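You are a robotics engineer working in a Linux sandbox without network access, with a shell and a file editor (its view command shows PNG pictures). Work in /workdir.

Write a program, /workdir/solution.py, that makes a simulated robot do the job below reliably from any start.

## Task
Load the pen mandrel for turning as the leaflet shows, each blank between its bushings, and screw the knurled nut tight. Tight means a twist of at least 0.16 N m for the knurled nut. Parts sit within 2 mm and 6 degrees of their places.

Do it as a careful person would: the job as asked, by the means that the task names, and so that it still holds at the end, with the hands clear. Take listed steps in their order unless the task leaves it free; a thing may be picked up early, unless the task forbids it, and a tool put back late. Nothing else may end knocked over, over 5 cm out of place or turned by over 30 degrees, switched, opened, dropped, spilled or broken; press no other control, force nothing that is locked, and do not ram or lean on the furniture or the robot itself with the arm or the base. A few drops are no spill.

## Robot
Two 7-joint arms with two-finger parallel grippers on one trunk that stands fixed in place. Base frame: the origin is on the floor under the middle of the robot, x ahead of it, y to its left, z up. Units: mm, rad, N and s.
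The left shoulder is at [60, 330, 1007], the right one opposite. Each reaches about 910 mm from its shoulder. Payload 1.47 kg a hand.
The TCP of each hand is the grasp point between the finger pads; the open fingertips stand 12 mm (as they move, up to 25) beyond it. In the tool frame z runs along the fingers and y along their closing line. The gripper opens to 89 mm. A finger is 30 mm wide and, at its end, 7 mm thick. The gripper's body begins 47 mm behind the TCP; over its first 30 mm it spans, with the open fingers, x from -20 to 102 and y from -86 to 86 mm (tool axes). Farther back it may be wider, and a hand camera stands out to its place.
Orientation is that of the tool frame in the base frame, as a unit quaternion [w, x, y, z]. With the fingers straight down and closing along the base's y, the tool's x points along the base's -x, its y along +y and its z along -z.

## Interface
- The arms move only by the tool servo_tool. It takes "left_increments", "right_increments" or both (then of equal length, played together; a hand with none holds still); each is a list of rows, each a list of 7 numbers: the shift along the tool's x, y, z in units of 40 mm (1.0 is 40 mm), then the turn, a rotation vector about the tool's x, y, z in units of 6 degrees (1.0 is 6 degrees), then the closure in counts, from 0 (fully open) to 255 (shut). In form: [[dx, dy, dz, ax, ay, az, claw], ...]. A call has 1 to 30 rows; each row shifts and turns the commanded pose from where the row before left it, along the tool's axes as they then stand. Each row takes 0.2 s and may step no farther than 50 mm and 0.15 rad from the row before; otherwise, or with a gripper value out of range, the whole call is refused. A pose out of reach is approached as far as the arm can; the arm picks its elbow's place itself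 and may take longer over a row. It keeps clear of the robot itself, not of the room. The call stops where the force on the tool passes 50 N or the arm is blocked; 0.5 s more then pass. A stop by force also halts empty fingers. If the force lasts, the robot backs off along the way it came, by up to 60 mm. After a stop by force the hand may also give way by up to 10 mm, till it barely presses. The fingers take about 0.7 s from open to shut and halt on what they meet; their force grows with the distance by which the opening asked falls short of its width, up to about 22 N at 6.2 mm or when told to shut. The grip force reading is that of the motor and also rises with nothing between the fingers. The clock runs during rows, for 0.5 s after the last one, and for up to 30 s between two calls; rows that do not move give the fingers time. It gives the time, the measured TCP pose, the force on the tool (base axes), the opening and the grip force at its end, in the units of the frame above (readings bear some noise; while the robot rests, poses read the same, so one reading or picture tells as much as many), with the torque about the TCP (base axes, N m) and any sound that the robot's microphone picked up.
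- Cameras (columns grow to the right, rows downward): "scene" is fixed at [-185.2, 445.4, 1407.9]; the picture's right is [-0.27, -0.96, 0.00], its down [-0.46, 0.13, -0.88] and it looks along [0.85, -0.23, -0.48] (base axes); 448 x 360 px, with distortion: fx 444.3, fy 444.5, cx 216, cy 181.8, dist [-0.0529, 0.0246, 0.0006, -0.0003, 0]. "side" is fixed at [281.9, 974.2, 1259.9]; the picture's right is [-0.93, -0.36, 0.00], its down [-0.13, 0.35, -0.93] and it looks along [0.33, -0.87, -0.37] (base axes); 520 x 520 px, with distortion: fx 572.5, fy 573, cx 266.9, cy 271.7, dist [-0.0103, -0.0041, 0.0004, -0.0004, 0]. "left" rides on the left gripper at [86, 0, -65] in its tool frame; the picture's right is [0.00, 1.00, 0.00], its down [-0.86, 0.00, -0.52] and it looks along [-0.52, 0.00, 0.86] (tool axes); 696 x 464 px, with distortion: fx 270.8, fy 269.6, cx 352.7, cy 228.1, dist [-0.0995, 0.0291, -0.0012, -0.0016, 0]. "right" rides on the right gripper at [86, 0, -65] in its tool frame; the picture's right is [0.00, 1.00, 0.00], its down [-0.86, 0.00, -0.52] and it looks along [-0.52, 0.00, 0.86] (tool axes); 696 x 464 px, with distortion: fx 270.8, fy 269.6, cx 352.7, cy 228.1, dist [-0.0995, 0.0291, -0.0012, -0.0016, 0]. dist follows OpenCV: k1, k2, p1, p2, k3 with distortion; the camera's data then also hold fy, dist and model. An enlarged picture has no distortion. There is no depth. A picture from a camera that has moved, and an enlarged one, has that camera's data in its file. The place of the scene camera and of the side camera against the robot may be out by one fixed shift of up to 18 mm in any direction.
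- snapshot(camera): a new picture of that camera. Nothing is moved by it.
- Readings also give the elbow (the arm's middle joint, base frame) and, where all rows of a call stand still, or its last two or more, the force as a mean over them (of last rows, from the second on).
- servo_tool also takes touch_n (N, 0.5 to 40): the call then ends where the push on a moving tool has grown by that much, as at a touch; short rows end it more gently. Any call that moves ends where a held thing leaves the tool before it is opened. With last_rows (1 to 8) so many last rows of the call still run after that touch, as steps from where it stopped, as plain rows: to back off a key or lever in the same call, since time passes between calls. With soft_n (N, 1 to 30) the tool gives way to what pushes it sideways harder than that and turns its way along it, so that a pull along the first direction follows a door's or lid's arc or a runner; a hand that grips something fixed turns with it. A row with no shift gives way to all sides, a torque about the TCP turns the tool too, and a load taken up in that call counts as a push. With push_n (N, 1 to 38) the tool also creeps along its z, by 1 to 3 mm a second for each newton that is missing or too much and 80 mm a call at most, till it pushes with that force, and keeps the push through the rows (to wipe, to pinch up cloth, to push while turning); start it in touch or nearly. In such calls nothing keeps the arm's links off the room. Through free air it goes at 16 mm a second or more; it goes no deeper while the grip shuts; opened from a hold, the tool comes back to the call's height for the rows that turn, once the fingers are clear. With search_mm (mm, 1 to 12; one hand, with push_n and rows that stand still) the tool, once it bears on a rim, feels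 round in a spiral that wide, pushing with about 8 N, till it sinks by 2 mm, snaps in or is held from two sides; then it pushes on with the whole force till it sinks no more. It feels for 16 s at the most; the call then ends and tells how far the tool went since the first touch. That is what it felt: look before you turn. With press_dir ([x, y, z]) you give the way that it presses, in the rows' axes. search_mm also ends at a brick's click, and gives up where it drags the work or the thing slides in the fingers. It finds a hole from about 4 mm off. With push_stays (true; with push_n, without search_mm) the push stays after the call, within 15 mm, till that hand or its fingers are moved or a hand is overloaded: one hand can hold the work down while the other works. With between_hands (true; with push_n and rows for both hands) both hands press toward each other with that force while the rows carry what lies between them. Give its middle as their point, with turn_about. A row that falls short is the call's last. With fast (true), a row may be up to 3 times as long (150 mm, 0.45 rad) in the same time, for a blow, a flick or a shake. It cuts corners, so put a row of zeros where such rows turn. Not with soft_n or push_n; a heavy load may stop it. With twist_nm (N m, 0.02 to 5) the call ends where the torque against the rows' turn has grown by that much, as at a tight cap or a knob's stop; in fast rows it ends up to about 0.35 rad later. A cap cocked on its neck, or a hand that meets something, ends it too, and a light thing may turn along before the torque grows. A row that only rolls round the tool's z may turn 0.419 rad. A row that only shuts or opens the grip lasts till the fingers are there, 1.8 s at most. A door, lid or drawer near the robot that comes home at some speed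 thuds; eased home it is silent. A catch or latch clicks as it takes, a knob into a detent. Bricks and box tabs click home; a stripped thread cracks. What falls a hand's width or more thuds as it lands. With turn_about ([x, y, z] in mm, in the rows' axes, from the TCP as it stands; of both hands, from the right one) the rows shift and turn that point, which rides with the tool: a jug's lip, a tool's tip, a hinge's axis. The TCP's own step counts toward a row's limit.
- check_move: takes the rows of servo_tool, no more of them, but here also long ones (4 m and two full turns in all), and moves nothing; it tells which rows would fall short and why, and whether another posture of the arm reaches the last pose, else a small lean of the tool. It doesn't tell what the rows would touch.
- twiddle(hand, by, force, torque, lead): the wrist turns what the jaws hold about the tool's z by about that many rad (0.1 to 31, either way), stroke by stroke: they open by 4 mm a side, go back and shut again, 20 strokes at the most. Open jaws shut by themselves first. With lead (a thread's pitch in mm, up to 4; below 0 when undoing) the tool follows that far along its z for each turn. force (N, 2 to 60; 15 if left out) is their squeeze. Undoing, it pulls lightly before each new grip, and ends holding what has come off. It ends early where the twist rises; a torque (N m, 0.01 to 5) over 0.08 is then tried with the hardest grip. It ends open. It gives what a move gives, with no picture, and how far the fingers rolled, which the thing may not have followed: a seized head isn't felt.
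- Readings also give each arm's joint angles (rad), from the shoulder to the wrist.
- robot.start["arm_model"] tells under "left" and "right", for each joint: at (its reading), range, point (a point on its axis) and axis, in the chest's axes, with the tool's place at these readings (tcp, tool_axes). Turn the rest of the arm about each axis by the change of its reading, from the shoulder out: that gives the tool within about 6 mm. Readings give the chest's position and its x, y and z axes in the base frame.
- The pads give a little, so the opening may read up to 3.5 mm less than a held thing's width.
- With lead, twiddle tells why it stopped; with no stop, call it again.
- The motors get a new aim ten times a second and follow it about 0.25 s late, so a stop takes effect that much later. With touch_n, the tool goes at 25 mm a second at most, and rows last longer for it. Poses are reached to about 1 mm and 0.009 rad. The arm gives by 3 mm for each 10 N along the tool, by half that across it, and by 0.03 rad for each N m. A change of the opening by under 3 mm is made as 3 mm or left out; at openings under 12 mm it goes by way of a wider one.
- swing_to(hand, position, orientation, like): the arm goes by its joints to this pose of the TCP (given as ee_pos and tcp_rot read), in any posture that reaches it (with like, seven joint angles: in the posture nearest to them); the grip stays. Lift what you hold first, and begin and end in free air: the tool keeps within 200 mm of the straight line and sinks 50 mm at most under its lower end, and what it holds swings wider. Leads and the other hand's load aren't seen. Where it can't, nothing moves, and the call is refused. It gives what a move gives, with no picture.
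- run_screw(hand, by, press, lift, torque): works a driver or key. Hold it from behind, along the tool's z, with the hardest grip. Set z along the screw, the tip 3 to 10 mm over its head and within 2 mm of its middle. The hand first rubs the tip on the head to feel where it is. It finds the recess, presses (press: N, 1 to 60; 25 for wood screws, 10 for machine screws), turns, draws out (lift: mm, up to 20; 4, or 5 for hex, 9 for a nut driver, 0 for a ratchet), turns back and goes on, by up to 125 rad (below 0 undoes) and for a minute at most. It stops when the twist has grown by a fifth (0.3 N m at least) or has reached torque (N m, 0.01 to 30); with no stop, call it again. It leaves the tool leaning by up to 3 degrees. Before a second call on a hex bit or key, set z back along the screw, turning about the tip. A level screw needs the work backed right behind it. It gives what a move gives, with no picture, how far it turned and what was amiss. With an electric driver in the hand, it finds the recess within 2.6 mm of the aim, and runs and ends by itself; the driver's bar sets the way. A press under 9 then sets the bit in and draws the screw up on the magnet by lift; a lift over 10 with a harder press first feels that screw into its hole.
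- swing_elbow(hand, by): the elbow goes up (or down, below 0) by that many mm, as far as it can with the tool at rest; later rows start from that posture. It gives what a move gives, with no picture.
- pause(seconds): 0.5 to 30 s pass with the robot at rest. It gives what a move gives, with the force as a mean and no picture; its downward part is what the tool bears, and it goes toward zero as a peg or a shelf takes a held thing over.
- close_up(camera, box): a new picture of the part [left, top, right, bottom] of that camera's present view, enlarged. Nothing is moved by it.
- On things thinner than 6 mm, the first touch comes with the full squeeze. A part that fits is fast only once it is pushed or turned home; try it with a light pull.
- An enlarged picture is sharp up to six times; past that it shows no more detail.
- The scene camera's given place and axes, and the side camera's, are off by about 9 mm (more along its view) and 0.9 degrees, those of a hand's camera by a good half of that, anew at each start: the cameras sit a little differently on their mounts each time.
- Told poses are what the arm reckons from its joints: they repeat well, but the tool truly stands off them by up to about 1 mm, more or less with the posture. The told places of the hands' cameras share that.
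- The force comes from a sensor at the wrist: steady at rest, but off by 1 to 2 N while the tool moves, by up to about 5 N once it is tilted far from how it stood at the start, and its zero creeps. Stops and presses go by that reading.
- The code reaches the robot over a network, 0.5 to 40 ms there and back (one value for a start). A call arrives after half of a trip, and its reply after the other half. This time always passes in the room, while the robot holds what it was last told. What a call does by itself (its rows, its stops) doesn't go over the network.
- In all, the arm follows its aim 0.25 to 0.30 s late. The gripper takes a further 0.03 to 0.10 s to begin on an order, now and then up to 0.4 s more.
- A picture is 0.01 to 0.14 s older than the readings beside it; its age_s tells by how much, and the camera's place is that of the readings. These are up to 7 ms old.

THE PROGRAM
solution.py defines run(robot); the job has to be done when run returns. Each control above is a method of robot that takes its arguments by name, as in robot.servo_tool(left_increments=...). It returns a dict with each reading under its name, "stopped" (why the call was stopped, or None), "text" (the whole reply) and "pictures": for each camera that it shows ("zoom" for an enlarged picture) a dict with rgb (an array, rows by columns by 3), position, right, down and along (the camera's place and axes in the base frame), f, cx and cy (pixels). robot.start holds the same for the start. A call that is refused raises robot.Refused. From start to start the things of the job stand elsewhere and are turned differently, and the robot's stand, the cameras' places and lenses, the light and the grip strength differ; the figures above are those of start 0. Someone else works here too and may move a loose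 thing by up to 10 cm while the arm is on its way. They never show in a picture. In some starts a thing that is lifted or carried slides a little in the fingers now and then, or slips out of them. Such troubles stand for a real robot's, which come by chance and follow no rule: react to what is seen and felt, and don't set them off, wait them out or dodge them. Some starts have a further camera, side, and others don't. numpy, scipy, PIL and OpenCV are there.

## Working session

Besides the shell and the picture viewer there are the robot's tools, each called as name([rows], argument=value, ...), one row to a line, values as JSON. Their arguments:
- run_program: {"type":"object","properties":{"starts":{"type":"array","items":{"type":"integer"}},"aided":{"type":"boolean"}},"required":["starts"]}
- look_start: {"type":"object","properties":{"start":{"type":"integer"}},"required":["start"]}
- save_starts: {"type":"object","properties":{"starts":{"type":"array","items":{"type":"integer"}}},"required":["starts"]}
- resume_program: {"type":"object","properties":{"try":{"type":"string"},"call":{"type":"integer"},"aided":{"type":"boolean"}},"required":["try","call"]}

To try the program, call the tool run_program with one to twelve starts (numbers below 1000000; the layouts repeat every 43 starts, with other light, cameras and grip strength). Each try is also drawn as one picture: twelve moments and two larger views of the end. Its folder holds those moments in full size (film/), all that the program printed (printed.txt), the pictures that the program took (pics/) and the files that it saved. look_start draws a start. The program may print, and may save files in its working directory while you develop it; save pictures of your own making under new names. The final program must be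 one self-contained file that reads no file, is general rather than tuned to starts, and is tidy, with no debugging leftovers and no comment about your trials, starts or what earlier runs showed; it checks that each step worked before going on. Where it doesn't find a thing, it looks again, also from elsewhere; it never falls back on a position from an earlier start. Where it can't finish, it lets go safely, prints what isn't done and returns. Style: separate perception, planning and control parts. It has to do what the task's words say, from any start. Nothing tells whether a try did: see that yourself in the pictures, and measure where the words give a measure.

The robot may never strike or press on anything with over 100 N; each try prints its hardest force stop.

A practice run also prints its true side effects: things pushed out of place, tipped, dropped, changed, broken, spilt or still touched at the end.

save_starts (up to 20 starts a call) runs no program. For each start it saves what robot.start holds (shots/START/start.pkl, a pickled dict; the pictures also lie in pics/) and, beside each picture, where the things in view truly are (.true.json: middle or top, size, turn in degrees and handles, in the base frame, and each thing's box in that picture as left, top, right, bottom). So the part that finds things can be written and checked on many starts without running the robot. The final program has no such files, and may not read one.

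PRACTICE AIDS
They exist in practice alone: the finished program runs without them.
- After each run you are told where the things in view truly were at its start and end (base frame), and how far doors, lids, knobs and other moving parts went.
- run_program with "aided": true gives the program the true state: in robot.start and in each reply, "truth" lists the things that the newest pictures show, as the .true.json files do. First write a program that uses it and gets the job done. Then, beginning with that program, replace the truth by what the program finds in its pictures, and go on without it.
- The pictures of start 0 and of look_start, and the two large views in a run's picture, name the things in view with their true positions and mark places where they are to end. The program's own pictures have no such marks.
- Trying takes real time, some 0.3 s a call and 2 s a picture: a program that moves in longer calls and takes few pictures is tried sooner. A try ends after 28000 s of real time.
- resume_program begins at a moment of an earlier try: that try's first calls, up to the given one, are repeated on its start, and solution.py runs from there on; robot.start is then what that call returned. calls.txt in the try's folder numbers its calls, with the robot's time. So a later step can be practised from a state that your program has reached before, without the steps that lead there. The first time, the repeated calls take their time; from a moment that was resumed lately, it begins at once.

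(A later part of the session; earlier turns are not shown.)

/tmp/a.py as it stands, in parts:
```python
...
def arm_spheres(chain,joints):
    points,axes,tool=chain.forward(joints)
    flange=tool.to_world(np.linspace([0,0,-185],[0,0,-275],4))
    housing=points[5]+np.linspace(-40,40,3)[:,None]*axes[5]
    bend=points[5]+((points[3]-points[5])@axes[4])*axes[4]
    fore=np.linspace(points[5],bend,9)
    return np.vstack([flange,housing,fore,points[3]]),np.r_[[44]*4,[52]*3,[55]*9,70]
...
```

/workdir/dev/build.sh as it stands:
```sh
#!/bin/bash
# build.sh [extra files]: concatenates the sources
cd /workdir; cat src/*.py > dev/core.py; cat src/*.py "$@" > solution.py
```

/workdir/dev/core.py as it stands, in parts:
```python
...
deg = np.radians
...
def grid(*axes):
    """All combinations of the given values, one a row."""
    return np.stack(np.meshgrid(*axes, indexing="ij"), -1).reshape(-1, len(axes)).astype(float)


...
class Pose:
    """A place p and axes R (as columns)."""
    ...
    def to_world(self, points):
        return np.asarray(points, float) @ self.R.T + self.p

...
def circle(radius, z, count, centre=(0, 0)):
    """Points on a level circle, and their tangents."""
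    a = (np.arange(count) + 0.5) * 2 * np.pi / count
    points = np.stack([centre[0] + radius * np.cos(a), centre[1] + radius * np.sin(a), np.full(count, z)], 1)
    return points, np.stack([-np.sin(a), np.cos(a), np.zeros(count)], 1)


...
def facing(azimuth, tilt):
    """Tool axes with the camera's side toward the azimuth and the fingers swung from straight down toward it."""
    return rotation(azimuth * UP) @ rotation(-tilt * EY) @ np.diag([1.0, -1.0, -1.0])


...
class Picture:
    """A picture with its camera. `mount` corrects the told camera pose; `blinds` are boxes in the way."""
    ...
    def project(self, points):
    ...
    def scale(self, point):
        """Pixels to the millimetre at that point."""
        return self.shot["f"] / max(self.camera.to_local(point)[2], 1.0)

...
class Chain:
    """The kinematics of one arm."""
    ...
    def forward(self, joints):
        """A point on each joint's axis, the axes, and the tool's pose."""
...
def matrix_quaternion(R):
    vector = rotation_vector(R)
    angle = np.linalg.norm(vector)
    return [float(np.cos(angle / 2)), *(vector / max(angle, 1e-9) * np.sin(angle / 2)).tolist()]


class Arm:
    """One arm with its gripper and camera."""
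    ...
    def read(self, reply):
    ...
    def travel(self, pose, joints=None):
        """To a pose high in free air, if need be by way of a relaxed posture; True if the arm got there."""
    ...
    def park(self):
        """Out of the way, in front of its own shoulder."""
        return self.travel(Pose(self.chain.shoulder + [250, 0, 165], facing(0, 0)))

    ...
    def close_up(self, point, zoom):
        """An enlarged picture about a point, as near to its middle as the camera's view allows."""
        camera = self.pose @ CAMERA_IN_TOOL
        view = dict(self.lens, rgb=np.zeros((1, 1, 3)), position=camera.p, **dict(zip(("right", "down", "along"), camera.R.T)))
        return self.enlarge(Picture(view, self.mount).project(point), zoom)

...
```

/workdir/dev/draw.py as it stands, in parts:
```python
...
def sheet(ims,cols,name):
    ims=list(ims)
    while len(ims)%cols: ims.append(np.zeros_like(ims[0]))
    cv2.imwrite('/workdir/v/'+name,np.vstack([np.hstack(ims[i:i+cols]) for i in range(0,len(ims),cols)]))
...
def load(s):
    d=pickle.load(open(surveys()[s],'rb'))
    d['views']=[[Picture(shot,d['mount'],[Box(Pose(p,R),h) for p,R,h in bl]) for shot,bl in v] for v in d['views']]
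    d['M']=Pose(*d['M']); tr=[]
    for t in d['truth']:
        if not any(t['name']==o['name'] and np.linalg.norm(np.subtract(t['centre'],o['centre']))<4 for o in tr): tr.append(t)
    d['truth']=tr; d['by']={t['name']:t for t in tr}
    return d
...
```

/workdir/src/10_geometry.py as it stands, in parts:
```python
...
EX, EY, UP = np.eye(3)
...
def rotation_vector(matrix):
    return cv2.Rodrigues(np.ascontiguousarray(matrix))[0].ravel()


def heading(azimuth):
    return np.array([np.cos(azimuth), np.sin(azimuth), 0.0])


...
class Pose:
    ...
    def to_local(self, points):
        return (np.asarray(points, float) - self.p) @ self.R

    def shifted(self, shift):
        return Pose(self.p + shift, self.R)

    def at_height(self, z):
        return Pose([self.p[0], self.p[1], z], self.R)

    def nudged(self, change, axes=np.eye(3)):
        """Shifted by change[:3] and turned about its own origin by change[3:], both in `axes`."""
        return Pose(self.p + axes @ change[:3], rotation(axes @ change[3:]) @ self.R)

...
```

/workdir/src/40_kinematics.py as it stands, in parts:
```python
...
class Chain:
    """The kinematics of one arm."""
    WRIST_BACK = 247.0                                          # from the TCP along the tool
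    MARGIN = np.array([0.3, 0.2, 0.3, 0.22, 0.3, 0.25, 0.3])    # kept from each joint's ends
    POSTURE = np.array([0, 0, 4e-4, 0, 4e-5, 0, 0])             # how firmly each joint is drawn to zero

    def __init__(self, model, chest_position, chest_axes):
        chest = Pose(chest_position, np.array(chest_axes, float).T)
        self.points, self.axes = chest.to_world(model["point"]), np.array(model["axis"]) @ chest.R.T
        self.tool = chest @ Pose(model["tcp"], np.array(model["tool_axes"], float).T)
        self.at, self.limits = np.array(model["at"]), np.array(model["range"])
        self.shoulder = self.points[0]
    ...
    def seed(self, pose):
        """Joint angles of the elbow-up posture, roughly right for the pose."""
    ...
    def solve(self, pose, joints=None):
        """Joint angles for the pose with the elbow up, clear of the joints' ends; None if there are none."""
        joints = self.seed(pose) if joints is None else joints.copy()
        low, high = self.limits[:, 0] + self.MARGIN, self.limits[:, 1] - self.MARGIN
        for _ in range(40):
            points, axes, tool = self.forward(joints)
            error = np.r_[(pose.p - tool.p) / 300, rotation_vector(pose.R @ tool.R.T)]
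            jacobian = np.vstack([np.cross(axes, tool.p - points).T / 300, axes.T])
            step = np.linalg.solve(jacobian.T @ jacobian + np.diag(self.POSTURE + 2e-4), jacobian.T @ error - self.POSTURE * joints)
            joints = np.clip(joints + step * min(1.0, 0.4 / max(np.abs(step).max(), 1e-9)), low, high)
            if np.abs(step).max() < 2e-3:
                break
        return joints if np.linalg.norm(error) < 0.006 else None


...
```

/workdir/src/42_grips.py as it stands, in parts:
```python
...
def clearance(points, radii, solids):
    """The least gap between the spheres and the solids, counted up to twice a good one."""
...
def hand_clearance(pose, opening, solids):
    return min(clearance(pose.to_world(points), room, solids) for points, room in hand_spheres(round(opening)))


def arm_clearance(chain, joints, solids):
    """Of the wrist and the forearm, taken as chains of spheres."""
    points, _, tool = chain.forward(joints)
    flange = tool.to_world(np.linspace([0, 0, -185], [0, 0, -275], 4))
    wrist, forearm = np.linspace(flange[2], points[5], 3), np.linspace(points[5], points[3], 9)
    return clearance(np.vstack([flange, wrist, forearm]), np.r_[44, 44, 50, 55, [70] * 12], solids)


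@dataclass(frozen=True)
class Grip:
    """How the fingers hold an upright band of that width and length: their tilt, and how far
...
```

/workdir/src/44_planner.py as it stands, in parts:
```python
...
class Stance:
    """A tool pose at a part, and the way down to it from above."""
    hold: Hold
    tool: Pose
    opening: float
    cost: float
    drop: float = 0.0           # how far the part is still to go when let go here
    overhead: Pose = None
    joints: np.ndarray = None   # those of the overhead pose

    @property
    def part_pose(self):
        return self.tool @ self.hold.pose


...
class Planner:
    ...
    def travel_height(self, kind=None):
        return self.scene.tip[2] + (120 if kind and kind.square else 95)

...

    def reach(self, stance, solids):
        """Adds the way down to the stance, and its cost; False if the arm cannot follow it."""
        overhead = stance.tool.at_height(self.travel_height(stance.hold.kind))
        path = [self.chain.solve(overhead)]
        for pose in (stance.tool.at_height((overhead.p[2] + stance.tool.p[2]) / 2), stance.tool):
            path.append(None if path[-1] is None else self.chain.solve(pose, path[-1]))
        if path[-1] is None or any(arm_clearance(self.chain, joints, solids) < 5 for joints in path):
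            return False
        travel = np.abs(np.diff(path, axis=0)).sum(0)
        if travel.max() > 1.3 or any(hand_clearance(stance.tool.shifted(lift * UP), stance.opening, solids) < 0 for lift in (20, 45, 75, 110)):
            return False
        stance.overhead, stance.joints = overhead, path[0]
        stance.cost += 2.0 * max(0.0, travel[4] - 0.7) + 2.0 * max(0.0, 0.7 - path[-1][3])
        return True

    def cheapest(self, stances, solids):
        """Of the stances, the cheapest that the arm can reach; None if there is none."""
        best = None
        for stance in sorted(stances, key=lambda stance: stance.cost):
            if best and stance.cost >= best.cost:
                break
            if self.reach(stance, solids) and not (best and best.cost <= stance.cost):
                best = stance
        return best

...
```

```bash
cd /workdir && cat dev/e6.py dev/t_plan.py dev/e9.py dev/scenes.py; sed -n 1,200p dev/draw.py
```

```text
import pickle
np.set_printoptions(suppress=True,precision=2,linewidth=170)
NAMES={'spacer':SPACER,'steel bushing':STEEL_BUSHING,'long pen blank':LONG_BLANK,'brass bushing':BRASS_BUSHING,'short pen blank':SHORT_BLANK,'black bushing':BLACK_BUSHING,'knurled nut':NUT}
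DUMP=[]
def go(arm,goal,q=None):
    q=arm.chain.solve(goal) if q is None else q
    ok=q is not None and arm.swing(goal,q)
    if not ok: print('travel failed',q, arm.reply['text'][:300])
    return ok
def log(arm,what):
    print(f"{arm.reply['t']:6.1f} {what:14} p {arm.pose.p} aim {arm.aim.p-arm.pose.p} F {arm.force} T {arm.torque} open {arm.opening} stop {arm.reply['stopped']}")
def side(robot,point,half=40):
    if 'side' not in robot.start['pictures']: return
    px=Picture(robot.start['pictures']['side']).project(point)
    robot.close_up(camera='side',box=[float(px[0]-half),float(px[1]-half),float(px[0]+half),float(px[1]+half)])
def keep(tag,arm,pic,**k):
    DUMP.append(dict(tag=tag,shot=pic.shot,p=arm.pose.p,R=arm.pose.R,opening=arm.opening,mount=arm.mount,**k)); pickle.dump(DUMP,open('dump.pkl','wb'))
def run(robot):
    guess=spot_mandrel([Picture(p) for p in robot.start['pictures'].values()],(650,0),450,750)[0]
    arm=Arm(robot,'left' if guess.p[1]>0 else 'right')
    idle=Arm(robot,'right' if guess.p[1]>0 else 'left')
    sg=np.sign(idle.chain.shoulder[1])
    go(idle,Pose([300,sg*380,1170],facing(0,0)))
    out=arm.chain.outward(guess.p)
    seen=[]
    for i,(az,tilt,slant) in enumerate([(0,20,-5),(60,40,5),(0,50,8),(-60,40,5),(-60,0,-10),(60,0,-10)]):
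        go(arm,viewpoint(guess.p,400,out+deg(az),deg(tilt),deg(slant)))
        pic=arm.close_up(guess.p+50*UP,3)
        m=fit_mandrel(pic,guess,20 if i==0 else 10)
        if m is not None: seen.append((pic,m)); guess=yawed(m.p,m.yaw)
    M,arm.mount,mis=calibrate(seen); print('cal',M.p,np.degrees(M.yaw),arm.mount,mis)
    sc=Scene(M)
    for t in robot.start['truth']:
        if t['name'] in NAMES and not any(np.linalg.norm(p.pose.p-t['centre'])<3 for p in sc.parts):
            sc.parts.append(Part(NAMES[t['name']],Pose(t['centre'],rotation(deg(t['yaw'])*UP)@rotation(deg(t['tilt']%180)*EY))))
    class B:
        def solids(self): return [Box(yawed([M.p[0],M.p[1],0],0),[1,1,1])]+[upright_cylinder(np.r_[p.pose.p[:2],730],22,15) for p in orig if p.pose.p[2]-p.kind.length/2>740]
    orig=list(sc.parts); sc.fixtures=[B()]
    pl=Planner(arm.chain,sc)
    for i,k in enumerate(STACK):
        part=[p for p in sc.parts if p.kind is k][0]
        print('=====',k.name,part.pose.p)
        a,b=pl.best_pair(part,(0.0,) if k is NUT else tuple(pl.THREADING_TILTS),pl.threading)
        print(f'tilt {np.degrees(a.grip.tilt):.0f} ahead {a.grip.ahead} up {a.grip.up} contact {a.grip.contact} open {a.opening} az {np.degrees(hand_azimuth(a.tool)):.0f} cost {a.cost:.1f} | az {np.degrees(hand_azimuth(b.tool)):.0f} slide {b.part_pose.p[2]-sc.seat(i).p[2]:.0f} cost {b.cost:.1f}')
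        go(arm,a.overhead,a.joints)
        arm.claw=int(round(255*(1-a.opening/FULL_OPENING)))
        arm.move(a.tool.shifted((k.length+25)*UP)); log(arm,'above')
        pic=arm.close_up(part.pose.p,4); keep('look',arm,pic,kind=k.name,pp=part.pose.p,pR=part.pose.R)
        pose,score=search(k,[a.part_pose],[pic],grid(span(3,.3),span(3,.3),[0]))
        pose=refine(k,pose,[pic],[1,1,0.5,0,0,0.05*k.square]); print('seen',pose.p-a.part_pose.p,score,edge_scores(k,pose,[pic]))
        tool=pose@a.hold.inverse()
        arm.settle(tool.shifted((k.length+5)*UP)); log(arm,'settled')
        arm.move(tool,step=6,touch_n=5); log(arm,'down')
        arm.set_opening(a.grip.width+4); arm.set_opening(0); log(arm,'shut')
        hold=arm.pose.inverse()@pose
        side(robot,pose.p)
        arm.move(arm.aim.shifted(20*UP),step=5); log(arm,'lifted')
        arm.move(a.overhead); log(arm,'overhead')
        go(arm,b.overhead,b.joints)
        R=b.tool.R; back=-heading(hand_azimuth(b.tool))
        def over(h,hold,tip,R): # tool pose with the part's lower end h above the tip
            return Pose(tip+h*UP-R@hold.to_world([0,0,-k.length/2]),R)
        arm.move(over(10,hold,sc.tip,R).shifted(back*(k.radius+14))); log(arm,'hover')
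        pic=arm.close_up((sc.tip+(arm.pose@hold).p)/2,3.5); keep('hover',arm,pic,kind=k.name,hp=hold.p,hR=hold.R,tip=sc.tip)
        g=arm.pose@hold; ax=facing(hand_azimuth(arm.pose),0)
        pose,score=search(k,[g],[pic],grid(span(3,.3),span(2,.3),[0])@ax.T)
        pose=refine(k,pose,[pic],[1,1,0.7,0.02,0.06,0.02*k.square],axes=ax)
        tip,ts=find_tip(pic,M,2.5)
        print('held',ax.T@(pose.p-g.p),np.degrees(ax.T@rotation_vector(pose.R@g.R.T)),score,edge_scores(k,pose,[pic]),'tip',tip-sc.tip,ts)
        hold=arm.pose.inverse()@pose
        arm.settle(over(4,hold,tip,R)); log(arm,'centred')
        pic=arm.close_up(tip,5); keep('centred',arm,pic,kind=k.name)
        if k is NUT:
            arm.move(over(-8,hold,tip,R),step=2,touch_n=3); log(arm,'nut down'); print('depth',tip[2]-(arm.pose@hold).p[2]+k.length/2)
            side(robot,tip)
            for n in range(4):
                r=arm.call('twiddle',by=31,lead=1.25,torque=0.24); log(arm,'twiddle'); print(r['text']); print({kk:v for kk,v in r.items() if kk not in('text','pictures','truth')})
                side(robot,tip)
            arm.set_opening(45); arm.move(arm.aim.shifted(100*UP)); break
        ok=arm.move(over(-8,hold,tip,R),step=3,touch_n=5); log(arm,'entered')
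        side(robot,tip)
        seat=sc.seat(i); h=seat.p[2]-k.length/2-tip[2]
        if ok:
            arm.move(over(h+12,hold,tip,R),step=15,soft_n=3); log(arm,'lowered')
            arm.move(arm.aim.shifted(-22*UP),step=2,touch_n=5); log(arm,'seated'); print('height over seat',(arm.pose@hold).p[2]-seat.p[2])
        arm.set_opening(b.opening); log(arm,'released')
        side(robot,seat.p)
        sc.parts.remove(part); sc.loaded+=1
        arm.move(arm.aim.shifted(3*UP+back*35),step=15); log(arm,'backed')
        pic=arm.close_up(seat.p,3); keep('placed',arm,pic,kind=k.name)
        arm.move(arm.aim.at_height(b.overhead.p[2])); log(arm,'up')
import sys,time; sys.path.insert(0,'/workdir/dev')
from draw import *
verbose='-v' in sys.argv
for s in ([int(a) for a in sys.argv[1:] if a!='-v'] or surveys()):
    pl=scene(s); sc=pl.scene; out=f'{s}'; t0=time.time()
    for i,k in enumerate(STACK):
        sc.loaded=i
        for n in range(4):
            part=min([p for p in sc.parts if p.kind is k],key=lambda p:flat_distance(p.pose.p,sc.mandrel.p))
            t=pl.transfer(part)
            if verbose or not t or not t.threads or t.cost>8: print('   ',s,k.name,describe(pl,t))
            if not t or t.threads: break
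            part.pose=t.placing.part_pose.shifted(-t.placing.drop*UP)
        out+=f' {t.cost:.1f}/{t.placing.drop}' if t else ' NONE'
        sc.parts.remove(part)
    print(out,f'{time.time()-t0:.0f}s',flush=True)

import pickle
np.set_printoptions(suppress=True,precision=3,linewidth=190)
def run(robot):
    TR={}
    class Spy:
        def __getattr__(self,n):
            f=getattr(robot,n)
            if n in('start','Refused'): return f
            def g(**k):
                try: r=f(**k)
                except robot.Refused as e: print('refused',n,e); raise
                for t in r.get('truth',[]): TR[(t['name'],tuple(t['centre']))]=t
                if r.get('stopped'): print(n,r['stopped'])
                return r
            return g
    global calibrate
    cal=calibrate; C=[]
    def calibrate(s):
        r=cal(s); C.append([(p.shot,m.p,m.R) for p,m in s]); return r
    job=Job(Spy()); job.set_out()
    arm=job.arm; M=job.scene.mandrel
    arm.travel(viewpoint(M.p,400,arm.chain.outward(M.p),deg(45),deg(8))); arm.set_opening(50)
    F=(arm.close_up(arm.pose.to_world([0,0,8]),2.2).shot,arm.pose.p,arm.pose.R,arm.opening); arm.set_opening(90)
    views=job.views_from(job.STATIONS)
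    pickle.dump(dict(F=F,cal=C,M=(job.scene.mandrel.p,job.scene.mandrel.R),mount=job.arm.mount,side=job.arm.side,truth=list(TR.values()),
        views=[[(p.shot,[(b.pose.p,b.pose.R,b.half) for b in p.blinds]) for p in v] for v in views]),open('survey.pkl','wb'))
import sys,time; sys.path.insert(0,'/workdir/dev')
from draw import *
S={}
for s in surveys():
    d=load(s); sc=Scene(d['M']); sv=Survey(d['views'],sc); sc.fixtures=find_fixtures(sv); sc.bare=sv.bare_places()
    sc.parts=[f.part for f in PartFinder(sv).find_all(STACK)]
    models=[BUSHING_BOARD,BLANK_STAND,KIT_TRAY,Leaflet,Wall]
    S[s]=dict(M=(sc.mandrel.p,sc.mandrel.R),side=d['side'],bare=sc.bare,fx=[(models.index(f.model),f.pose.p,f.pose.R) for f in sc.fixtures],parts=[(KINDS.index(p.kind),p.pose.p,p.pose.R) for p in sc.parts])
pickle.dump(S,open('/workdir/dev/scenes.pkl','wb'))
import sys; sys.path.insert(0,'/workdir/dev')
from core import *
import pickle,glob
np.set_printoptions(suppress=True,precision=2,linewidth=190)
def overlay(pic,items,scale=1,crop=None,out=None):
    """items: (model,pose,colour)"""
    im=np.ascontiguousarray(pic.rgb[...,::-1]); o=np.zeros(2)
    if crop is not None:
        c=pic.project(crop[0]); h=crop[1]*pic.scale(crop[0]); scale=out/(2*h); o=c-h
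        im=cv2.warpAffine(im,np.array([[scale,0,-o[0]*scale],[0,scale,-o[1]*scale]]),(out,out),flags=cv2.INTER_CUBIC)
    elif scale!=1: im=cv2.warpAffine(im,np.array([[scale,0,0],[0,scale,0]],float),(int(im.shape[1]*scale),int(im.shape[0]*scale)),flags=cv2.INTER_CUBIC)
    for model,pose,col in items:
        loc,_=pic.outline(model,pose,1.5)
        if len(loc):
            for x,y in (pic.project(pose.to_world(loc))-o)*scale: cv2.circle(im,(int(x*16),int(y*16)),10,col,-1,cv2.LINE_AA,4)
    return im
def sheet(ims,cols,name):
    ims=list(ims)
    while len(ims)%cols: ims.append(np.zeros_like(ims[0]))
    cv2.imwrite('/workdir/v/'+name,np.vstack([np.hstack(ims[i:i+cols]) for i in range(0,len(ims),cols)]))
def label(im,t,y=12):
    cv2.putText(im,t,(3,y),cv2.FONT_HERSHEY_SIMPLEX,0.4,(0,255,255),1); return im
NAMES={'spacer':SPACER,'steel bushing':STEEL_BUSHING,'long pen blank':LONG_BLANK,'brass bushing':BRASS_BUSHING,'short pen blank':SHORT_BLANK,'black bushing':BLACK_BUSHING,'knurled nut':NUT}
def surveys(): return {int(f.split('start')[1].split('/')[0]):f for f in sorted(glob.glob('/workdir/runs/01[5-7]_start*/survey.pkl')) if 'start86' not in f}
def load(s):
    d=pickle.load(open(surveys()[s],'rb'))
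    d['views']=[[Picture(shot,d['mount'],[Box(Pose(p,R),h) for p,R,h in bl]) for shot,bl in v] for v in d['views']]
    d['M']=Pose(*d['M']); tr=[]
    for t in d['truth']:
        if not any(t['name']==o['name'] and np.linalg.norm(np.subtract(t['centre'],o['centre']))<4 for o in tr): tr.append(t)
    d['truth']=tr; d['by']={t['name']:t for t in tr}
    return d
def true_parts(d):
    dz=d['M'].p[2]-748
    out=[]
    for t in d['truth']:
        if t['name'] in NAMES:
            out.append(Part(NAMES[t['name']],Pose(np.array(t['centre'])+[0,0,dz],rotation(deg(t['yaw'])*UP)@rotation(deg(t['tilt'])*EY))))
    return sorted(out,key=lambda p:KINDS.index(p.kind))
def best_tile(view,p):
    ok=[q for q in view if q.frames(p,15)]
    return min(ok,key=lambda q:np.abs(q.project(p)/q.rgb.shape[1::-1]-.5).max()) if ok else None
def scene(s):
    d=pickle.load(open('/workdir/dev/scenes.pkl','rb'))[s]; models=[BUSHING_BOARD,BLANK_STAND,KIT_TRAY,Leaflet,Wall]
    sc=Scene(Pose(*d['M']),[Fixture(models[i],Pose(p,R)) for i,p,R in d['fx']],[Part(KINDS[i],Pose(p,R)) for i,p,R in d['parts']],d['bare'])
    st=pickle.load(open(f'/workdir/shots/{s%43}/start.pkl','rb'))
    return Planner(Chain(st['arm_model'][d['side']],st['chest position'],st['chest axes']),sc)
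def describe(pl,t):
    if not t: return 'NONE'
    def st(a): return f"tilt {np.degrees(np.arctan2(a.tool.R[2,0],-a.tool.R[2,2])):.0f} az {np.degrees(wrap(hand_azimuth(a.tool)-pl.chain.outward(a.tool.p))):.0f} c {a.cost:.1f}"
    return f"{st(t.taking)} w {t.taking.hold.width:.0f}+{t.taking.opening-t.taking.hold.width:.0f} -> {'rod' if t.threads else 'bench lean %.0f'%np.degrees(Part(None,t.placing.part_pose).lean)} {st(t.placing)} drop {t.placing.drop}"
def topview(pl,centre,half=130,size=330,extra=()):
    sc=pl.scene; M=sc.mandrel; c=M.to_local(centre)[:2]; k=size/2/half; im=np.full((size,size,3),255,np.uint8)
    def px(p): l=M.to_local(p)[...,:2]-c; return np.stack([size/2+k*l[...,0],size/2-k*l[...,1]],-1)
    for so,col in [(s,(0,0,0)) for s in sc.solids()[1:]]+[(s,(0,0,255)) for s in extra]:
        if so.half.max()>1000: continue
        pts=so.pose.to_world(grid(*[[-h,h] for h in so.half])) if isinstance(so,Box) else so.pose.to_world(np.vstack([circle(so.half[0],z,16)[0] for z in(-so.half[2],so.half[2])]))
        cv2.polylines(im,[cv2.convexHull(px(pts).astype(np.int32))],True,col,1)
    d=unit((pl.chain.shoulder-centre)*[1,1,0]); cv2.line(im,tuple(px(centre+d*60).astype(int)),tuple(px(centre+d*130).astype(int)),(0,160,0),1)
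    return im
```

```bash
cd /workdir && cat dev/e10.py; ls runs; ls runs/018*/ runs/018*/pics | head -50; cat dev/why.py; cat dev/e7.py | head -30
```

```text
import pickle
def run(robot):
    L,Rr=Arm(robot,'left'),Arm(robot,'right')
    D=[]
    print(L.park()); T=Pose([330,-130,1060],facing(deg(90),deg(110))); print(Rr.chain.solve(T)); print(Rr.robot.swing_to(hand='right',position=T.p.tolist(),orientation=matrix_quaternion(T.R))['stopped'])
    for az,op in ((-90,30),(0,30),(90,30),(-90,65)):
        print(L.travel(Pose([330,130,1130],facing(deg(az),0))))
        L.set_opening(op)
        for dz,zoom in ((15,4),(-90,1.6)):
            Rr.read(robot.pause(seconds=0.5))
            pic=Rr.close_up(L.pose.to_world([0,0,dz-15]),zoom)
            D.append((pic.shot,L.pose.p,L.pose.R,L.opening))
    pickle.dump(D,open('hand.pkl','wb'))
004_start3
005_start3
006_start3
007_start3
008_start3
009_start3
010_start0
010_start1
011_start0
011_start1
012_start25
013_start25
014_start25
015_start86
015_start87
015_start89
016_start100
016_start101
016_start104
016_start108
016_start109
016_start129
016_start90
016_start91
016_start92
016_start94
016_start97
016_start98
017_start106
017_start107
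017_start113
017_start117
017_start122
017_start123
017_start124
017_start125
017_start126
017_start127
017_start128
017_start130
018_start0
runs/018_start0/:
calls.txt
film
film.png
hand.pkl
pics
printed.txt
solution.py

runs/018_start0/pics:
000_left.json
000_left.png
000_right.json
000_right.png
000_scene.json
000_scene.png
000_side.json
000_side.png
007_zoom.json
007_zoom.png
010_zoom.json
010_zoom.png
014_zoom.json
014_zoom.png
017_zoom.json
017_zoom.png
021_zoom.json
021_zoom.png
024_zoom.json
024_zoom.png
029_zoom.json
029_zoom.png
031_zoom.json
031_zoom.png
import sys; sys.path.insert(0,'/workdir/dev')
from draw import *
def why(pl,part,hs,tilts,top=8):
    sc=pl.scene; solids=sc.solids(without=part); R=[]
    for h in hs:
        for tilt in tilts:
            o=grips(h.width,h.length,tilt); tool=h.frame@o[0].tool
            if not(tool.R[2,2]<-.4 and abs(tool.R[2,1])<.5 and tool.R[2,0]>-.62): continue
            best=None
            for g in o[::max(1,len(o)//25)]:
                T=(h.frame@g.tool)
                c=[(min((float((s.distance((T.shifted(UP*(2.5 if i else 0))).to_world(p))-r).min()),j) for j,s in enumerate(solids)),i) for i,(p,r) in enumerate(hand_spheres(round(h.width+7)))]
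                m=min(c)
                if best is None or m>best[0]: best=(m,g,T)
            (gap,j),i=best[0]; T=best[2]; q=pl.chain.solve(T)
            R.append((round(gap,1),['pad','back','cam','body'][i],solids[j].half.round().tolist(),f'w{h.width} tilt {np.degrees(np.arctan2(T.R[2,0],-T.R[2,2])):.0f} az {np.degrees(wrap(hand_azimuth(T)-sc.mandrel.yaw-np.pi/2)):.0f} ahead {best[1].ahead} up {best[1].up} c {best[1].cost:.1f}','arm',None if q is None else round(arm_clearance(pl.chain,q,solids),1)))
    for r in sorted(R,reverse=True)[:top]: print('  ',*r)
if __name__=='__main__':
  for s,k,i in ((129,LONG_BLANK,2),(124,LONG_BLANK,2),(91,SPACER,0),(122,SPACER,0),(127,SPACER,0)):
    pl=scene(s); sc=pl.scene; sc.loaded=i
    part=min([p for p in sc.parts if p.kind is k],key=lambda p:flat_distance(p.pose.p,sc.mandrel.p))
    if k is SPACER: part.pose=Pose(np.r_[part.pose.p[:2],sc.bench+7])
    print(s,k.name); why(pl,part,handles(part,deg(30))+end_handles(part),deg([-25,-12,0,25,45,62,90,105,120,135]),6)

import pickle
np.set_printoptions(suppress=True,precision=2,linewidth=170)
def log(arm,what):
    print(f"{arm.reply['t']:6.1f} {what:14} p {arm.pose.p-P0} F {arm.force} open {arm.opening} stop {str(arm.reply['stopped'])[:150]}",{k:v for k,v in arm.reply.items() if not k.startswith(('left_','right_','chest','text','pict','t','stop','hardest'))})
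def run(robot):
    global P0
    st=pickle.load(open('/workdir/shots/25/start.pkl','rb'))
    for k in ('arm_model','pictures'): 
        if not robot.start.get(k): robot.start[k]=st[k]
    arm=Arm(robot,'right'); arm.claw=255
    home=arm.pose; P0=home.p; ax=facing(hand_azimuth(home),0)
    print(arm.joints)
    def back():
        arm.aim=arm.pose
        arm.move(arm.pose.at_height(P0[2]-8),step=15,soft_n=3) if arm.pose.p[2]<P0[2]-9 else None
        arm.aim=arm.pose
        arm.move(Pose(arm.pose.at_height(P0[2]+1).p,home.R),step=5); 
    for mode in ('touch12','search'):
        for off in ((0,0),(0.8,0),(-0.8,0),(0,1.5),(1.5,0),(-2.2,0)):
            arm.settle(home.shifted(ax@np.r_[off,0])); log(arm,f'{mode}{off}')
            if mode=='touch12':
                arm.move(arm.aim.shifted(-14*UP),step=2,touch_n=10); log(arm,'  ->')
            else:
                arm.play([[0.0]*6+[255]]*2,push_n=6,search_mm=3,press_dir=(arm.pose.R.T@-UP).tolist()); log(arm,'  ->')
            if arm.pose.p[2]<P0[2]-9: print('     lateral',ax.T@(arm.pose.p-P0))
            back()
            arm.close_up(P0+ax@[11,0,25],5)
```

```bash
cd /workdir && cat > dev/e11.py <<'EOF'
import pickle
def run(robot):
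    L,Rr=Arm(robot,'left'),Arm(robot,'right')
    D=[]
    print(L.park())
    for T,poses in ((Pose([420,-130,1130],facing(deg(90),deg(120))),[Pose([480,300,1060],facing(0,0)),Pose([540,300,1090],facing(0,deg(45)))]),
                    (Pose([330,-40,1130],facing(deg(40),deg(120))),[Pose([620,160,1040],facing(0,0))])):
        print(Rr.robot.swing_to(hand='right',position=T.p.tolist(),orientation=matrix_quaternion(T.R))['stopped'])
        for P in poses:
            print(L.travel(P))
            Rr.read(robot.pause(seconds=0.5))
            pic=Rr.close_up(L.pose.to_world([0,0,-230]),1.6)
            D.append((pic.shot,L.pose.p,L.pose.R,L.joints))
    pickle.dump(D,open('hand.pkl','wb'))
EOF
dev/build.sh dev/e11.py
```

```text
(no output)
```

run_program(starts=[0])

```text
start 0: the program crashed; ended at 4 s after 2 calls; force stops 0; side effects: none; picture: runs/019_start0/film.png
truly, at the start (base frame, mm): spacer middle [503.0, 310.0, 737.0], turned 5.0 degrees; steel bushing middle [477.0, 468.0, 754.0], turned 27.0 degrees; long pen blank middle [732.0, 272.0, 753.0], turned 45.0 degrees; brass bushing middle [496.0, 441.0, 758.0], turned -68.0 degrees; short pen blank middle [744.0, 165.0, 769.0], turned -108.0 degrees; black bushing middle [523.0, 396.0, 754.0], turned -45.0 degrees; spacer middle [473.0, 363.0, 737.0], turned -66.0 degrees; knurled nut middle [559.0, 433.0, 752.0], turned -45.0 degrees
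truly, at the end (base frame, mm): spacer middle [503.0, 310.0, 737.0], turned 5.0 degrees; steel bushing middle [477.0, 468.0, 754.0], turned 27.0 degrees; long pen blank middle [732.0, 272.0, 753.0], turned 45.0 degrees; brass bushing middle [496.0, 441.0, 758.0], turned -68.0 degrees; short pen blank middle [744.0, 165.0, 769.0], turned -108.0 degrees; black bushing middle [523.0, 396.0, 754.0], turned -45.0 degrees; spacer middle [473.0, 363.0, 737.0], turned -66.0 degrees; knurled nut middle [559.0, 433.0, 752.0], turned -45.0 degrees
True
Traceback (most recent call last):
  File "solution.py", line 1693, in run
    print(Rr.robot.swing_to(hand='right',position=T.p.tolist(),orientation=matrix_quaternion(T.R))['stopped'])
          ~~~~~~~~~~~~~~~~~^^^^^^^^^^^^^^^^^^^^^^^^^^^^^^^^^^^^^^^^^^^^^^^^^^^^^^^^^^^^^^^^^^^^^^^
Refused: it found no way there; nothing moved
```

```bash
cd /workdir && cat > dev/e11.py <<'EOF'
import pickle
def run(robot):
    L,Rr=Arm(robot,'left'),Arm(robot,'right')
    D=[]
    print(L.park())
    for T,poses in ((Pose([330,-130,1060],facing(deg(90),deg(110))),[Pose([400,330,1000],facing(0,0)),Pose([480,330,1050],facing(0,deg(45)))]),
                    (Pose([330,-130,1100],facing(deg(60),deg(115))),[Pose([600,200,1040],facing(0,0))])):
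        try: print(Rr.robot.swing_to(hand='right',position=T.p.tolist(),orientation=matrix_quaternion(T.R))['stopped'])
        except robot.Refused as e: print(e)
        for P in poses:
            print(L.travel(P))
            Rr.read(robot.pause(seconds=0.5))
            pic=Rr.close_up(L.pose.to_world([0,0,-230]),1.6)
            D.append((pic.shot,L.pose.p,L.pose.R,L.joints))
    pickle.dump(D,open('hand.pkl','wb'))
EOF
dev/build.sh dev/e11.py
```

```text
(no output)
```

run_program(starts=[0])

```text
start 0: the program ran to its end; ended at 16 s after 12 calls; force stops 0; side effects: none; picture: runs/020_start0/film.png
truly, at the start (base frame, mm): spacer middle [503.0, 310.0, 737.0], turned 5.0 degrees; steel bushing middle [477.0, 468.0, 754.0], turned 27.0 degrees; long pen blank middle [732.0, 272.0, 753.0], turned 45.0 degrees; brass bushing middle [496.0, 441.0, 758.0], turned -68.0 degrees; short pen blank middle [744.0, 165.0, 769.0], turned -108.0 degrees; black bushing middle [523.0, 396.0, 754.0], turned -45.0 degrees; spacer middle [473.0, 363.0, 737.0], turned -66.0 degrees; knurled nut middle [559.0, 433.0, 752.0], turned -45.0 degrees
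truly, at the end (base frame, mm): spacer middle [503.0, 310.0, 737.0], turned 5.0 degrees; steel bushing middle [477.0, 468.0, 754.0], turned 27.0 degrees; long pen blank middle [732.0, 272.0, 753.0], turned 45.0 degrees; brass bushing middle [496.0, 441.0, 758.0], turned -68.0 degrees; short pen blank middle [744.0, 165.0, 769.0], turned -108.0 degrees; black bushing middle [523.0, 396.0, 754.0], turned -45.0 degrees; spacer middle [473.0, 363.0, 737.0], turned -66.0 degrees; knurled nut middle [559.0, 433.0, 752.0], turned -45.0 degrees; blank stand middle [754.0, 183.0, 743.0], turned -74.0 degrees; mandrel leaflet middle [839.0, 375.0, 863.0], turned -41.0 degrees; bushing board middle [505.0, 450.0, 743.0], turned -45.0 degrees
True
None
True
True
it found no way there; nothing moved
True
```

```bash
cd /workdir && cat > dev/t_arm.py <<'EOF'
import sys; sys.path.insert(0,'/workdir/dev')
from draw import *
D=pickle.load(open('/workdir/runs/020_start0/hand.pkl','rb'))
st=pickle.load(open('/workdir/shots/0/start.pkl','rb')); ch=Chain(st['arm_model']['left'],st['chest position'],st['chest axes'])
ims=[]
for shot,p,R,q in D:
    pic=Picture(shot); im=np.ascontiguousarray(pic.rgb[...,::-1]).copy()
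    pts,ax,tool=ch.forward(q); print(pts,ax)
    for i in range(3,7):
        a,b=pic.project(np.array([pts[i]-30*ax[i],pts[i]+30*ax[i]])); cv2.line(im,tuple(a.astype(int)),tuple(b.astype(int)),(0,255,0),1); c=pic.project(pts[i]); cv2.putText(im,str(i+1),tuple(c.astype(int)),0,0.5,(0,0,255))
    if len(sys.argv)>1:
        for c,r in zip(*arm_spheres(ch,q)): cv2.circle(im,tuple(pic.project(c).astype(int)),int(r*pic.scale(c)),(0,0,255),1)
    ims.append(im); print(im.shape,pic.scale(pts[5]))
sheet(ims,2,'arm.png')
EOF
python dev/t_arm.py
```

```text
[[  60.    329.9  1007.1 ]
 [  60.    329.9  1007.1 ]
 [ -70.88  327.82 1269.26]
 [ -23.9   327.84 1292.73]
 [ 324.35  329.28 1247.27]
 [ 324.35  329.28 1247.27]
 [ 399.98  329.85 1149.99]] [[ 0.    0.   -1.  ]
 [-0.02  1.    0.  ]
 [ 0.45  0.01 -0.89]
 [-0.    1.    0.01]
 [-0.94 -0.01  0.34]
 [-0.01  1.    0.  ]
 [ 0.   -0.    1.  ]]
(460, 696, 3) 0.76062944927203
[[  60.    329.9  1007.1 ]
 [  60.    329.9  1007.1 ]
 [-126.08  328.99 1233.45]
 [ -85.52  328.83 1266.81]
 [ 252.51  329.06 1171.52]
 [ 252.51  329.06 1171.52]
 [ 374.8   329.73 1156.4 ]] [[ 0.    0.   -1.  ]
 [-0.01  1.    0.  ]
 [ 0.63  0.   -0.77]
 [ 0.    1.    0.  ]
 [-0.88 -0.    0.48]
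 [-0.01  1.   -0.01]
 [-0.71  0.    0.71]]
(460, 696, 3) 0.7429505286185359
[[  60.    329.9  1007.1 ]
 [  60.    329.9  1007.1 ]
 [ 137.28  315.06 1289.35]
 [ 186.36  302.74 1275.29]
 [ 527.15  218.73 1287.44]
 [ 527.15  218.73 1287.44]
 [ 600.62  200.58 1190.18]] [[ 0.    0.   -1.  ]
 [ 0.19  0.98  0.  ]
 [-0.26  0.05 -0.96]
 [ 0.24  0.97 -0.01]
 [-0.95  0.24  0.19]
 [ 0.24  0.97  0.  ]
 [ 0.   -0.    1.  ]]
(460, 696, 3) 0.9883759386136457
```

View /workdir/v/arm.png

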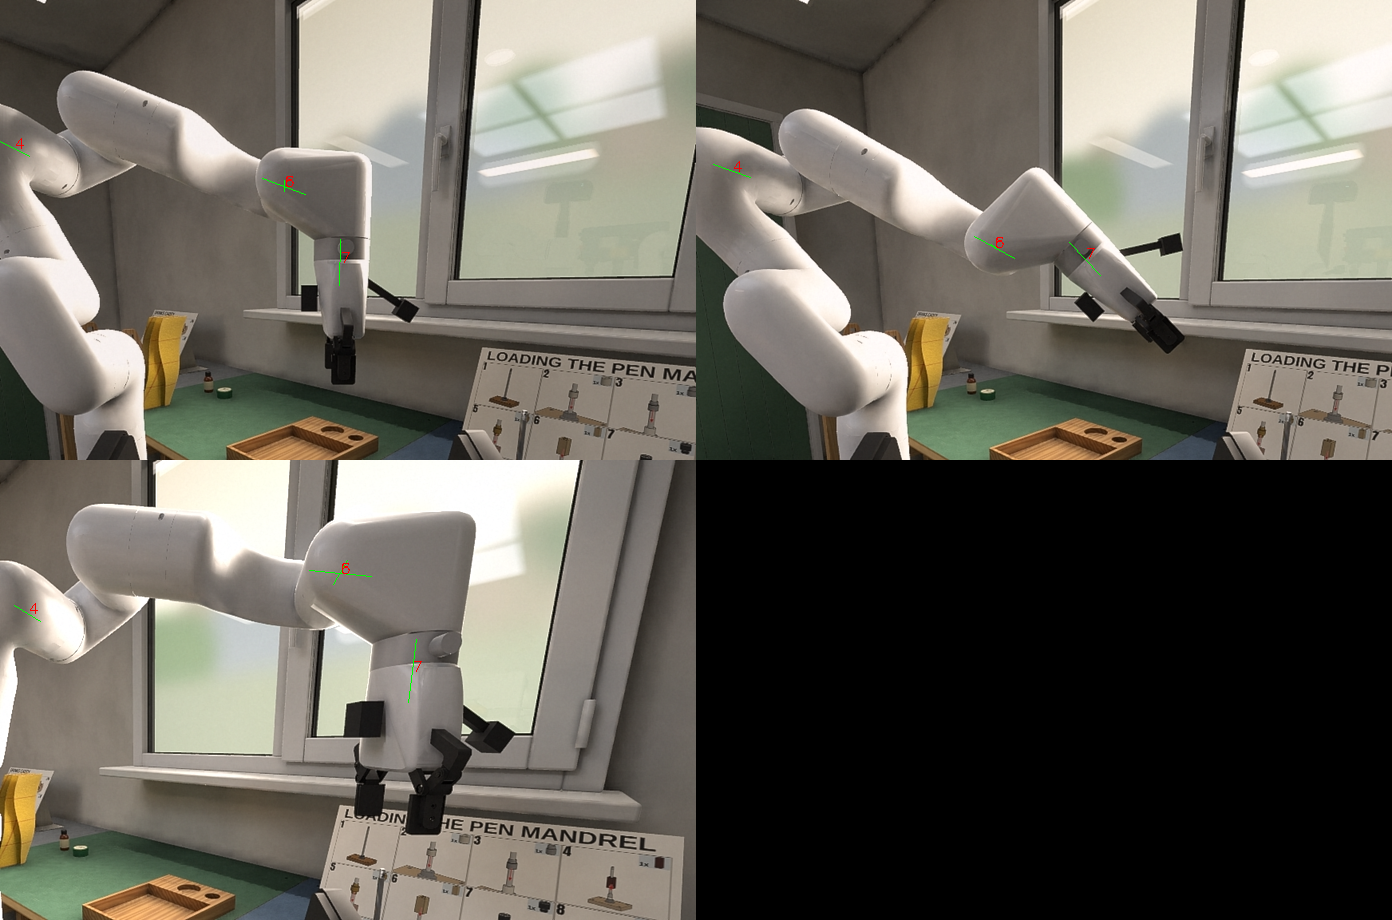

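```bash
cd /workdir && python - <<'EOF'
import re
p='src/42_grips.py'; s=open(p).read()
a=s.index('def arm_clearance'); b=s.index('@dataclass(frozen=True)\nclass Grip')
s=s[:a]+'''def arm_spheres(chain, joints):
    """Middles and radii of spheres that fill out the wrist and the forearm."""
    points, axes, tool = chain.forward(joints)
    flange = tool.to_world(np.linspace([0, 0, -185], [0, 0, -265], 4))
    wrist = [points[5] + back * axes[4] + aside * axes[5] for back, aside in grid([0, 45, 90], [-32, 0, 32])]
    forearm = points[5] + np.arange(135, 360, 45)[:, None] * axes[4]
    return np.vstack([flange, (flange[1] + points[5]) / 2, wrist, forearm, points[3]]), np.repeat([45, 48, 62, 70], [5, 9, 5, 1])


def arm_clearance(chain, joints, solids):
    return clearance(*arm_spheres(chain, joints), solids)


'''+s[b:]
open(p,'w').write(s)
EOF
dev/build.sh; python dev/t_arm.py 1 >/dev/null
```

```text
(no output)
```

View /workdir/v/arm.png

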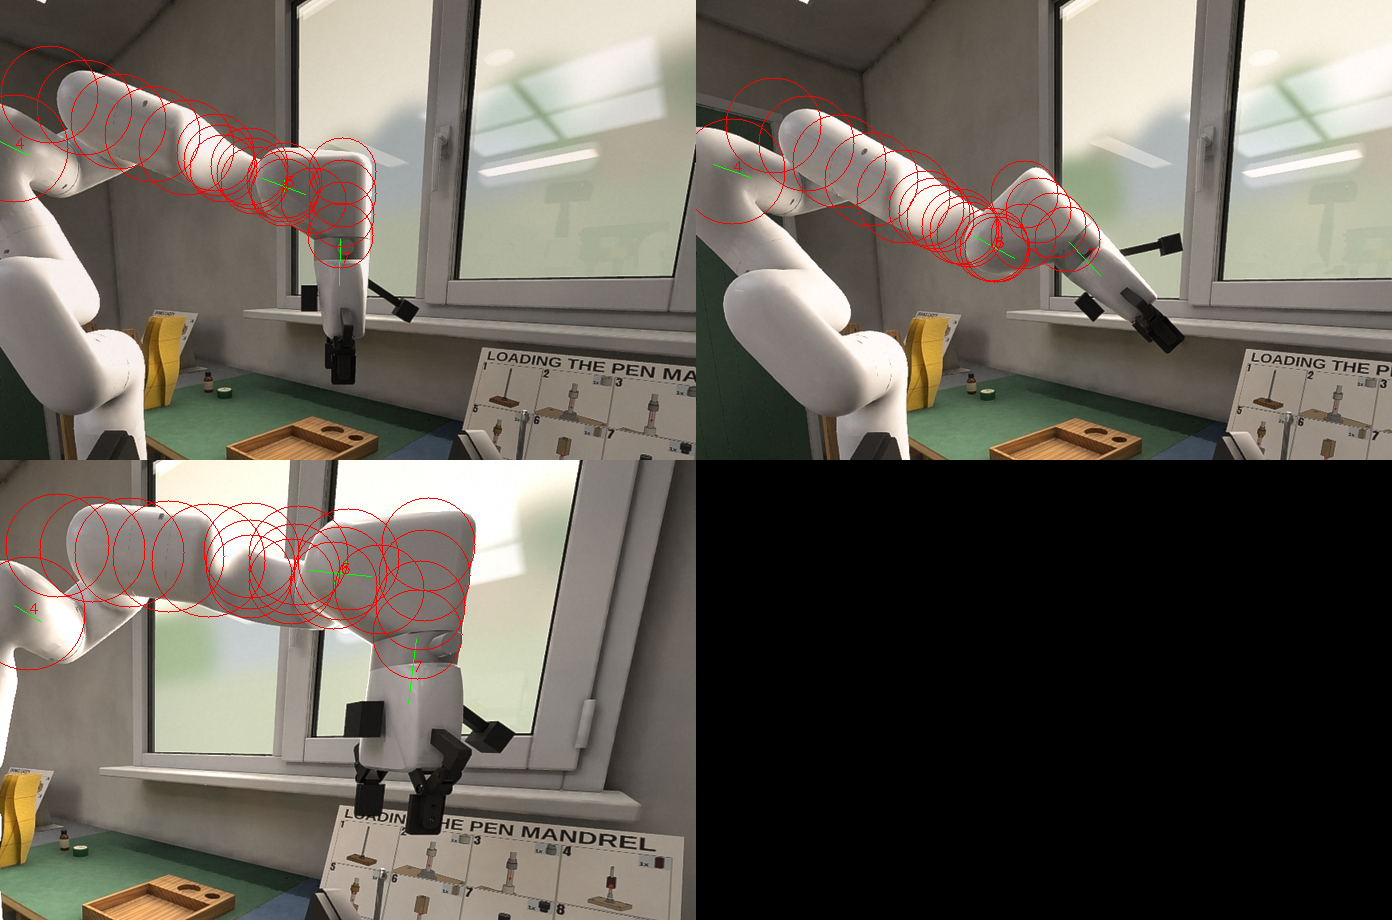

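```bash
cd /workdir && python - <<'EOF'
p='src/42_grips.py'; s=open(p).read()
s=s.replace('''    wrist = [points[5] + back * axes[4] + aside * axes[5] for back, aside in grid([0, 45, 90], [-32, 0, 32])]
    forearm = points[5] + np.arange(135, 360, 45)[:, None] * axes[4]
''','''    to_elbow = axes[4] * np.sign(axes[4] @ (points[3] - points[5]))
    wrist = points[5] + grid([0, 45, 90], [-32, 0, 32]) @ [to_elbow, axes[5]]
    forearm = points[5] + np.arange(135, 360, 45)[:, None] * to_elbow
''')
open(p,'w').write(s)

p='src/40_kinematics.py'; s=open(p).read()
s=s.replace('''    WRIST_BACK = 247.0                                          # from the TCP along the tool
''','''    WRIST_BACK, WRIST_ASIDE, WRIST_REACH = 247.0, 76.0, 645.0   # from the TCP along and across the tool; from the shoulder
''')
s=s.replace('''        joints = self.seed(pose) if joints is None else joints.copy()
''','''        x, y, z = pose.to_local(self.shoulder)
        if np.hypot(np.hypot(x, y) - self.WRIST_ASIDE, z + self.WRIST_BACK) > self.WRIST_REACH:
            return None
        joints = self.seed(pose) if joints is None else joints.copy()
''')
open(p,'w').write(s)

p='src/10_geometry.py'; s=open(p).read()
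s=s.replace('''    @property
    def yaw(self):''','''    def toward(self, other, share):
        return self.nudged(share * np.r_[other.p - self.p, rotation_vector(other.R @ self.R.T)])

    @property
    def yaw(self):''')
open(p,'w').write(s)

p='src/44_planner.py'; s=open(p).read()
s=s.replace('''    overhead: Pose = None
    joints: np.ndarray = None   # those of the overhead pose
''','''    way: list = None            # poses from the height of travel to one straight over the tool pose
    joints: np.ndarray = None   # those of the first of them
''')
a=s.index('    def reach(self'); b=s.index('    def cheapest')
s=s[:a]+'''    def ways_down(self, stance):
        """Straight down, or with the fingers first swung away from the robot, which brings the wrist nearer."""
        tool, outward = stance.tool, self.chain.outward(stance.tool.p)
        high = tool.at_height(self.travel_height(stance.hold.kind))
        yield [high]
        if high.p[2] - tool.p[2] > 180:
            for swing, lift in ((20, 120), (35, 85), (50, 85)):
                yield [high.nudged(np.r_[0, 0, 0, -deg(swing) * heading(outward + np.pi / 2)]), tool.shifted(lift * UP)]

    def reach(self, stance, solids):
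        """Adds the way down to the stance, and its cost; False if the arm cannot follow any."""
        last = self.chain.solve(stance.tool)
        if last is None or arm_clearance(self.chain, last, solids) < 3:
            return False
        if any(hand_clearance(stance.tool.shifted(lift * UP), stance.opening, solids) < 0 for lift in (20, 45, 75, 110)):
            return False
        for detours, way in enumerate(self.ways_down(stance)):
            slope = [way[0].toward(way[-1], share) for share in (1, 0.8, 0.6, 0.4, 0.2)] if detours else []
            path = [last]
            for pose in [stance.tool.toward(way[-1], 0.5), *slope, way[0]]:
                path.append(None if path[-1] is None else self.chain.solve(pose, path[-1]))
            if path[-1] is None or any(arm_clearance(self.chain, joints, solids) < 3 for joints in path):
                continue
            travel = np.abs(np.diff(path, axis=0)).sum(0)
            if travel.max() < 1.3 and all(hand_clearance(pose, stance.opening, solids) > 8 for pose in slope):
                stance.way, stance.joints = way, path[-1]
                stance.cost += 2.0 * max(0.0, travel[4] - 0.7) + 2.0 * max(0.0, 0.7 - min(joints[3] for joints in path)) + 0.5 * detours
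                return True
        return False

'''+s[b:]
open(p,'w').write(s)
EOF
dev/build.sh; time python dev/t_plan.py 91 127 124 129
```

```text
    91 spacer tilt 45 az 91 c 5.2 w 15+5 -> rod tilt 45 az -43 c 4.1 drop 45
    91 steel bushing tilt 12 az -13 c 0.7 w 14+16 -> bench lean 0 tilt 12 az 13 c 0.1 drop 0
91 9.2/45 0.9/0 1.0/0 0.4/0 1.0/0 0.2/0 3.8/0 0.3/0 49s
    127 spacer tilt 0 az -40 c 6.8 w 15+7 -> bench lean 0 tilt -0 az -10 c 0.1 drop 0
127 0.6/0 1.0/0 1.5/0 0.4/0 1.0/0 0.3/0 0.1/0 0.5/0 61s
    124 long blank tilt 0 az -19 c 3.4 w 58+16 -> bench lean 90 tilt 0 az -11 c 0.1 drop 0
124 0.2/0 1.9/0 0.9/0 0.3/0 0.9/0 0.2/0 0.2/0 0.9/0 19s
129 1.0/0 3.7/0 3.9/0 0.4/0 0.5/0 0.7/0 0.7/0 0.7/0 23s
real	2m32.722s
user	2m1.336s
sys	0m26.631s
```

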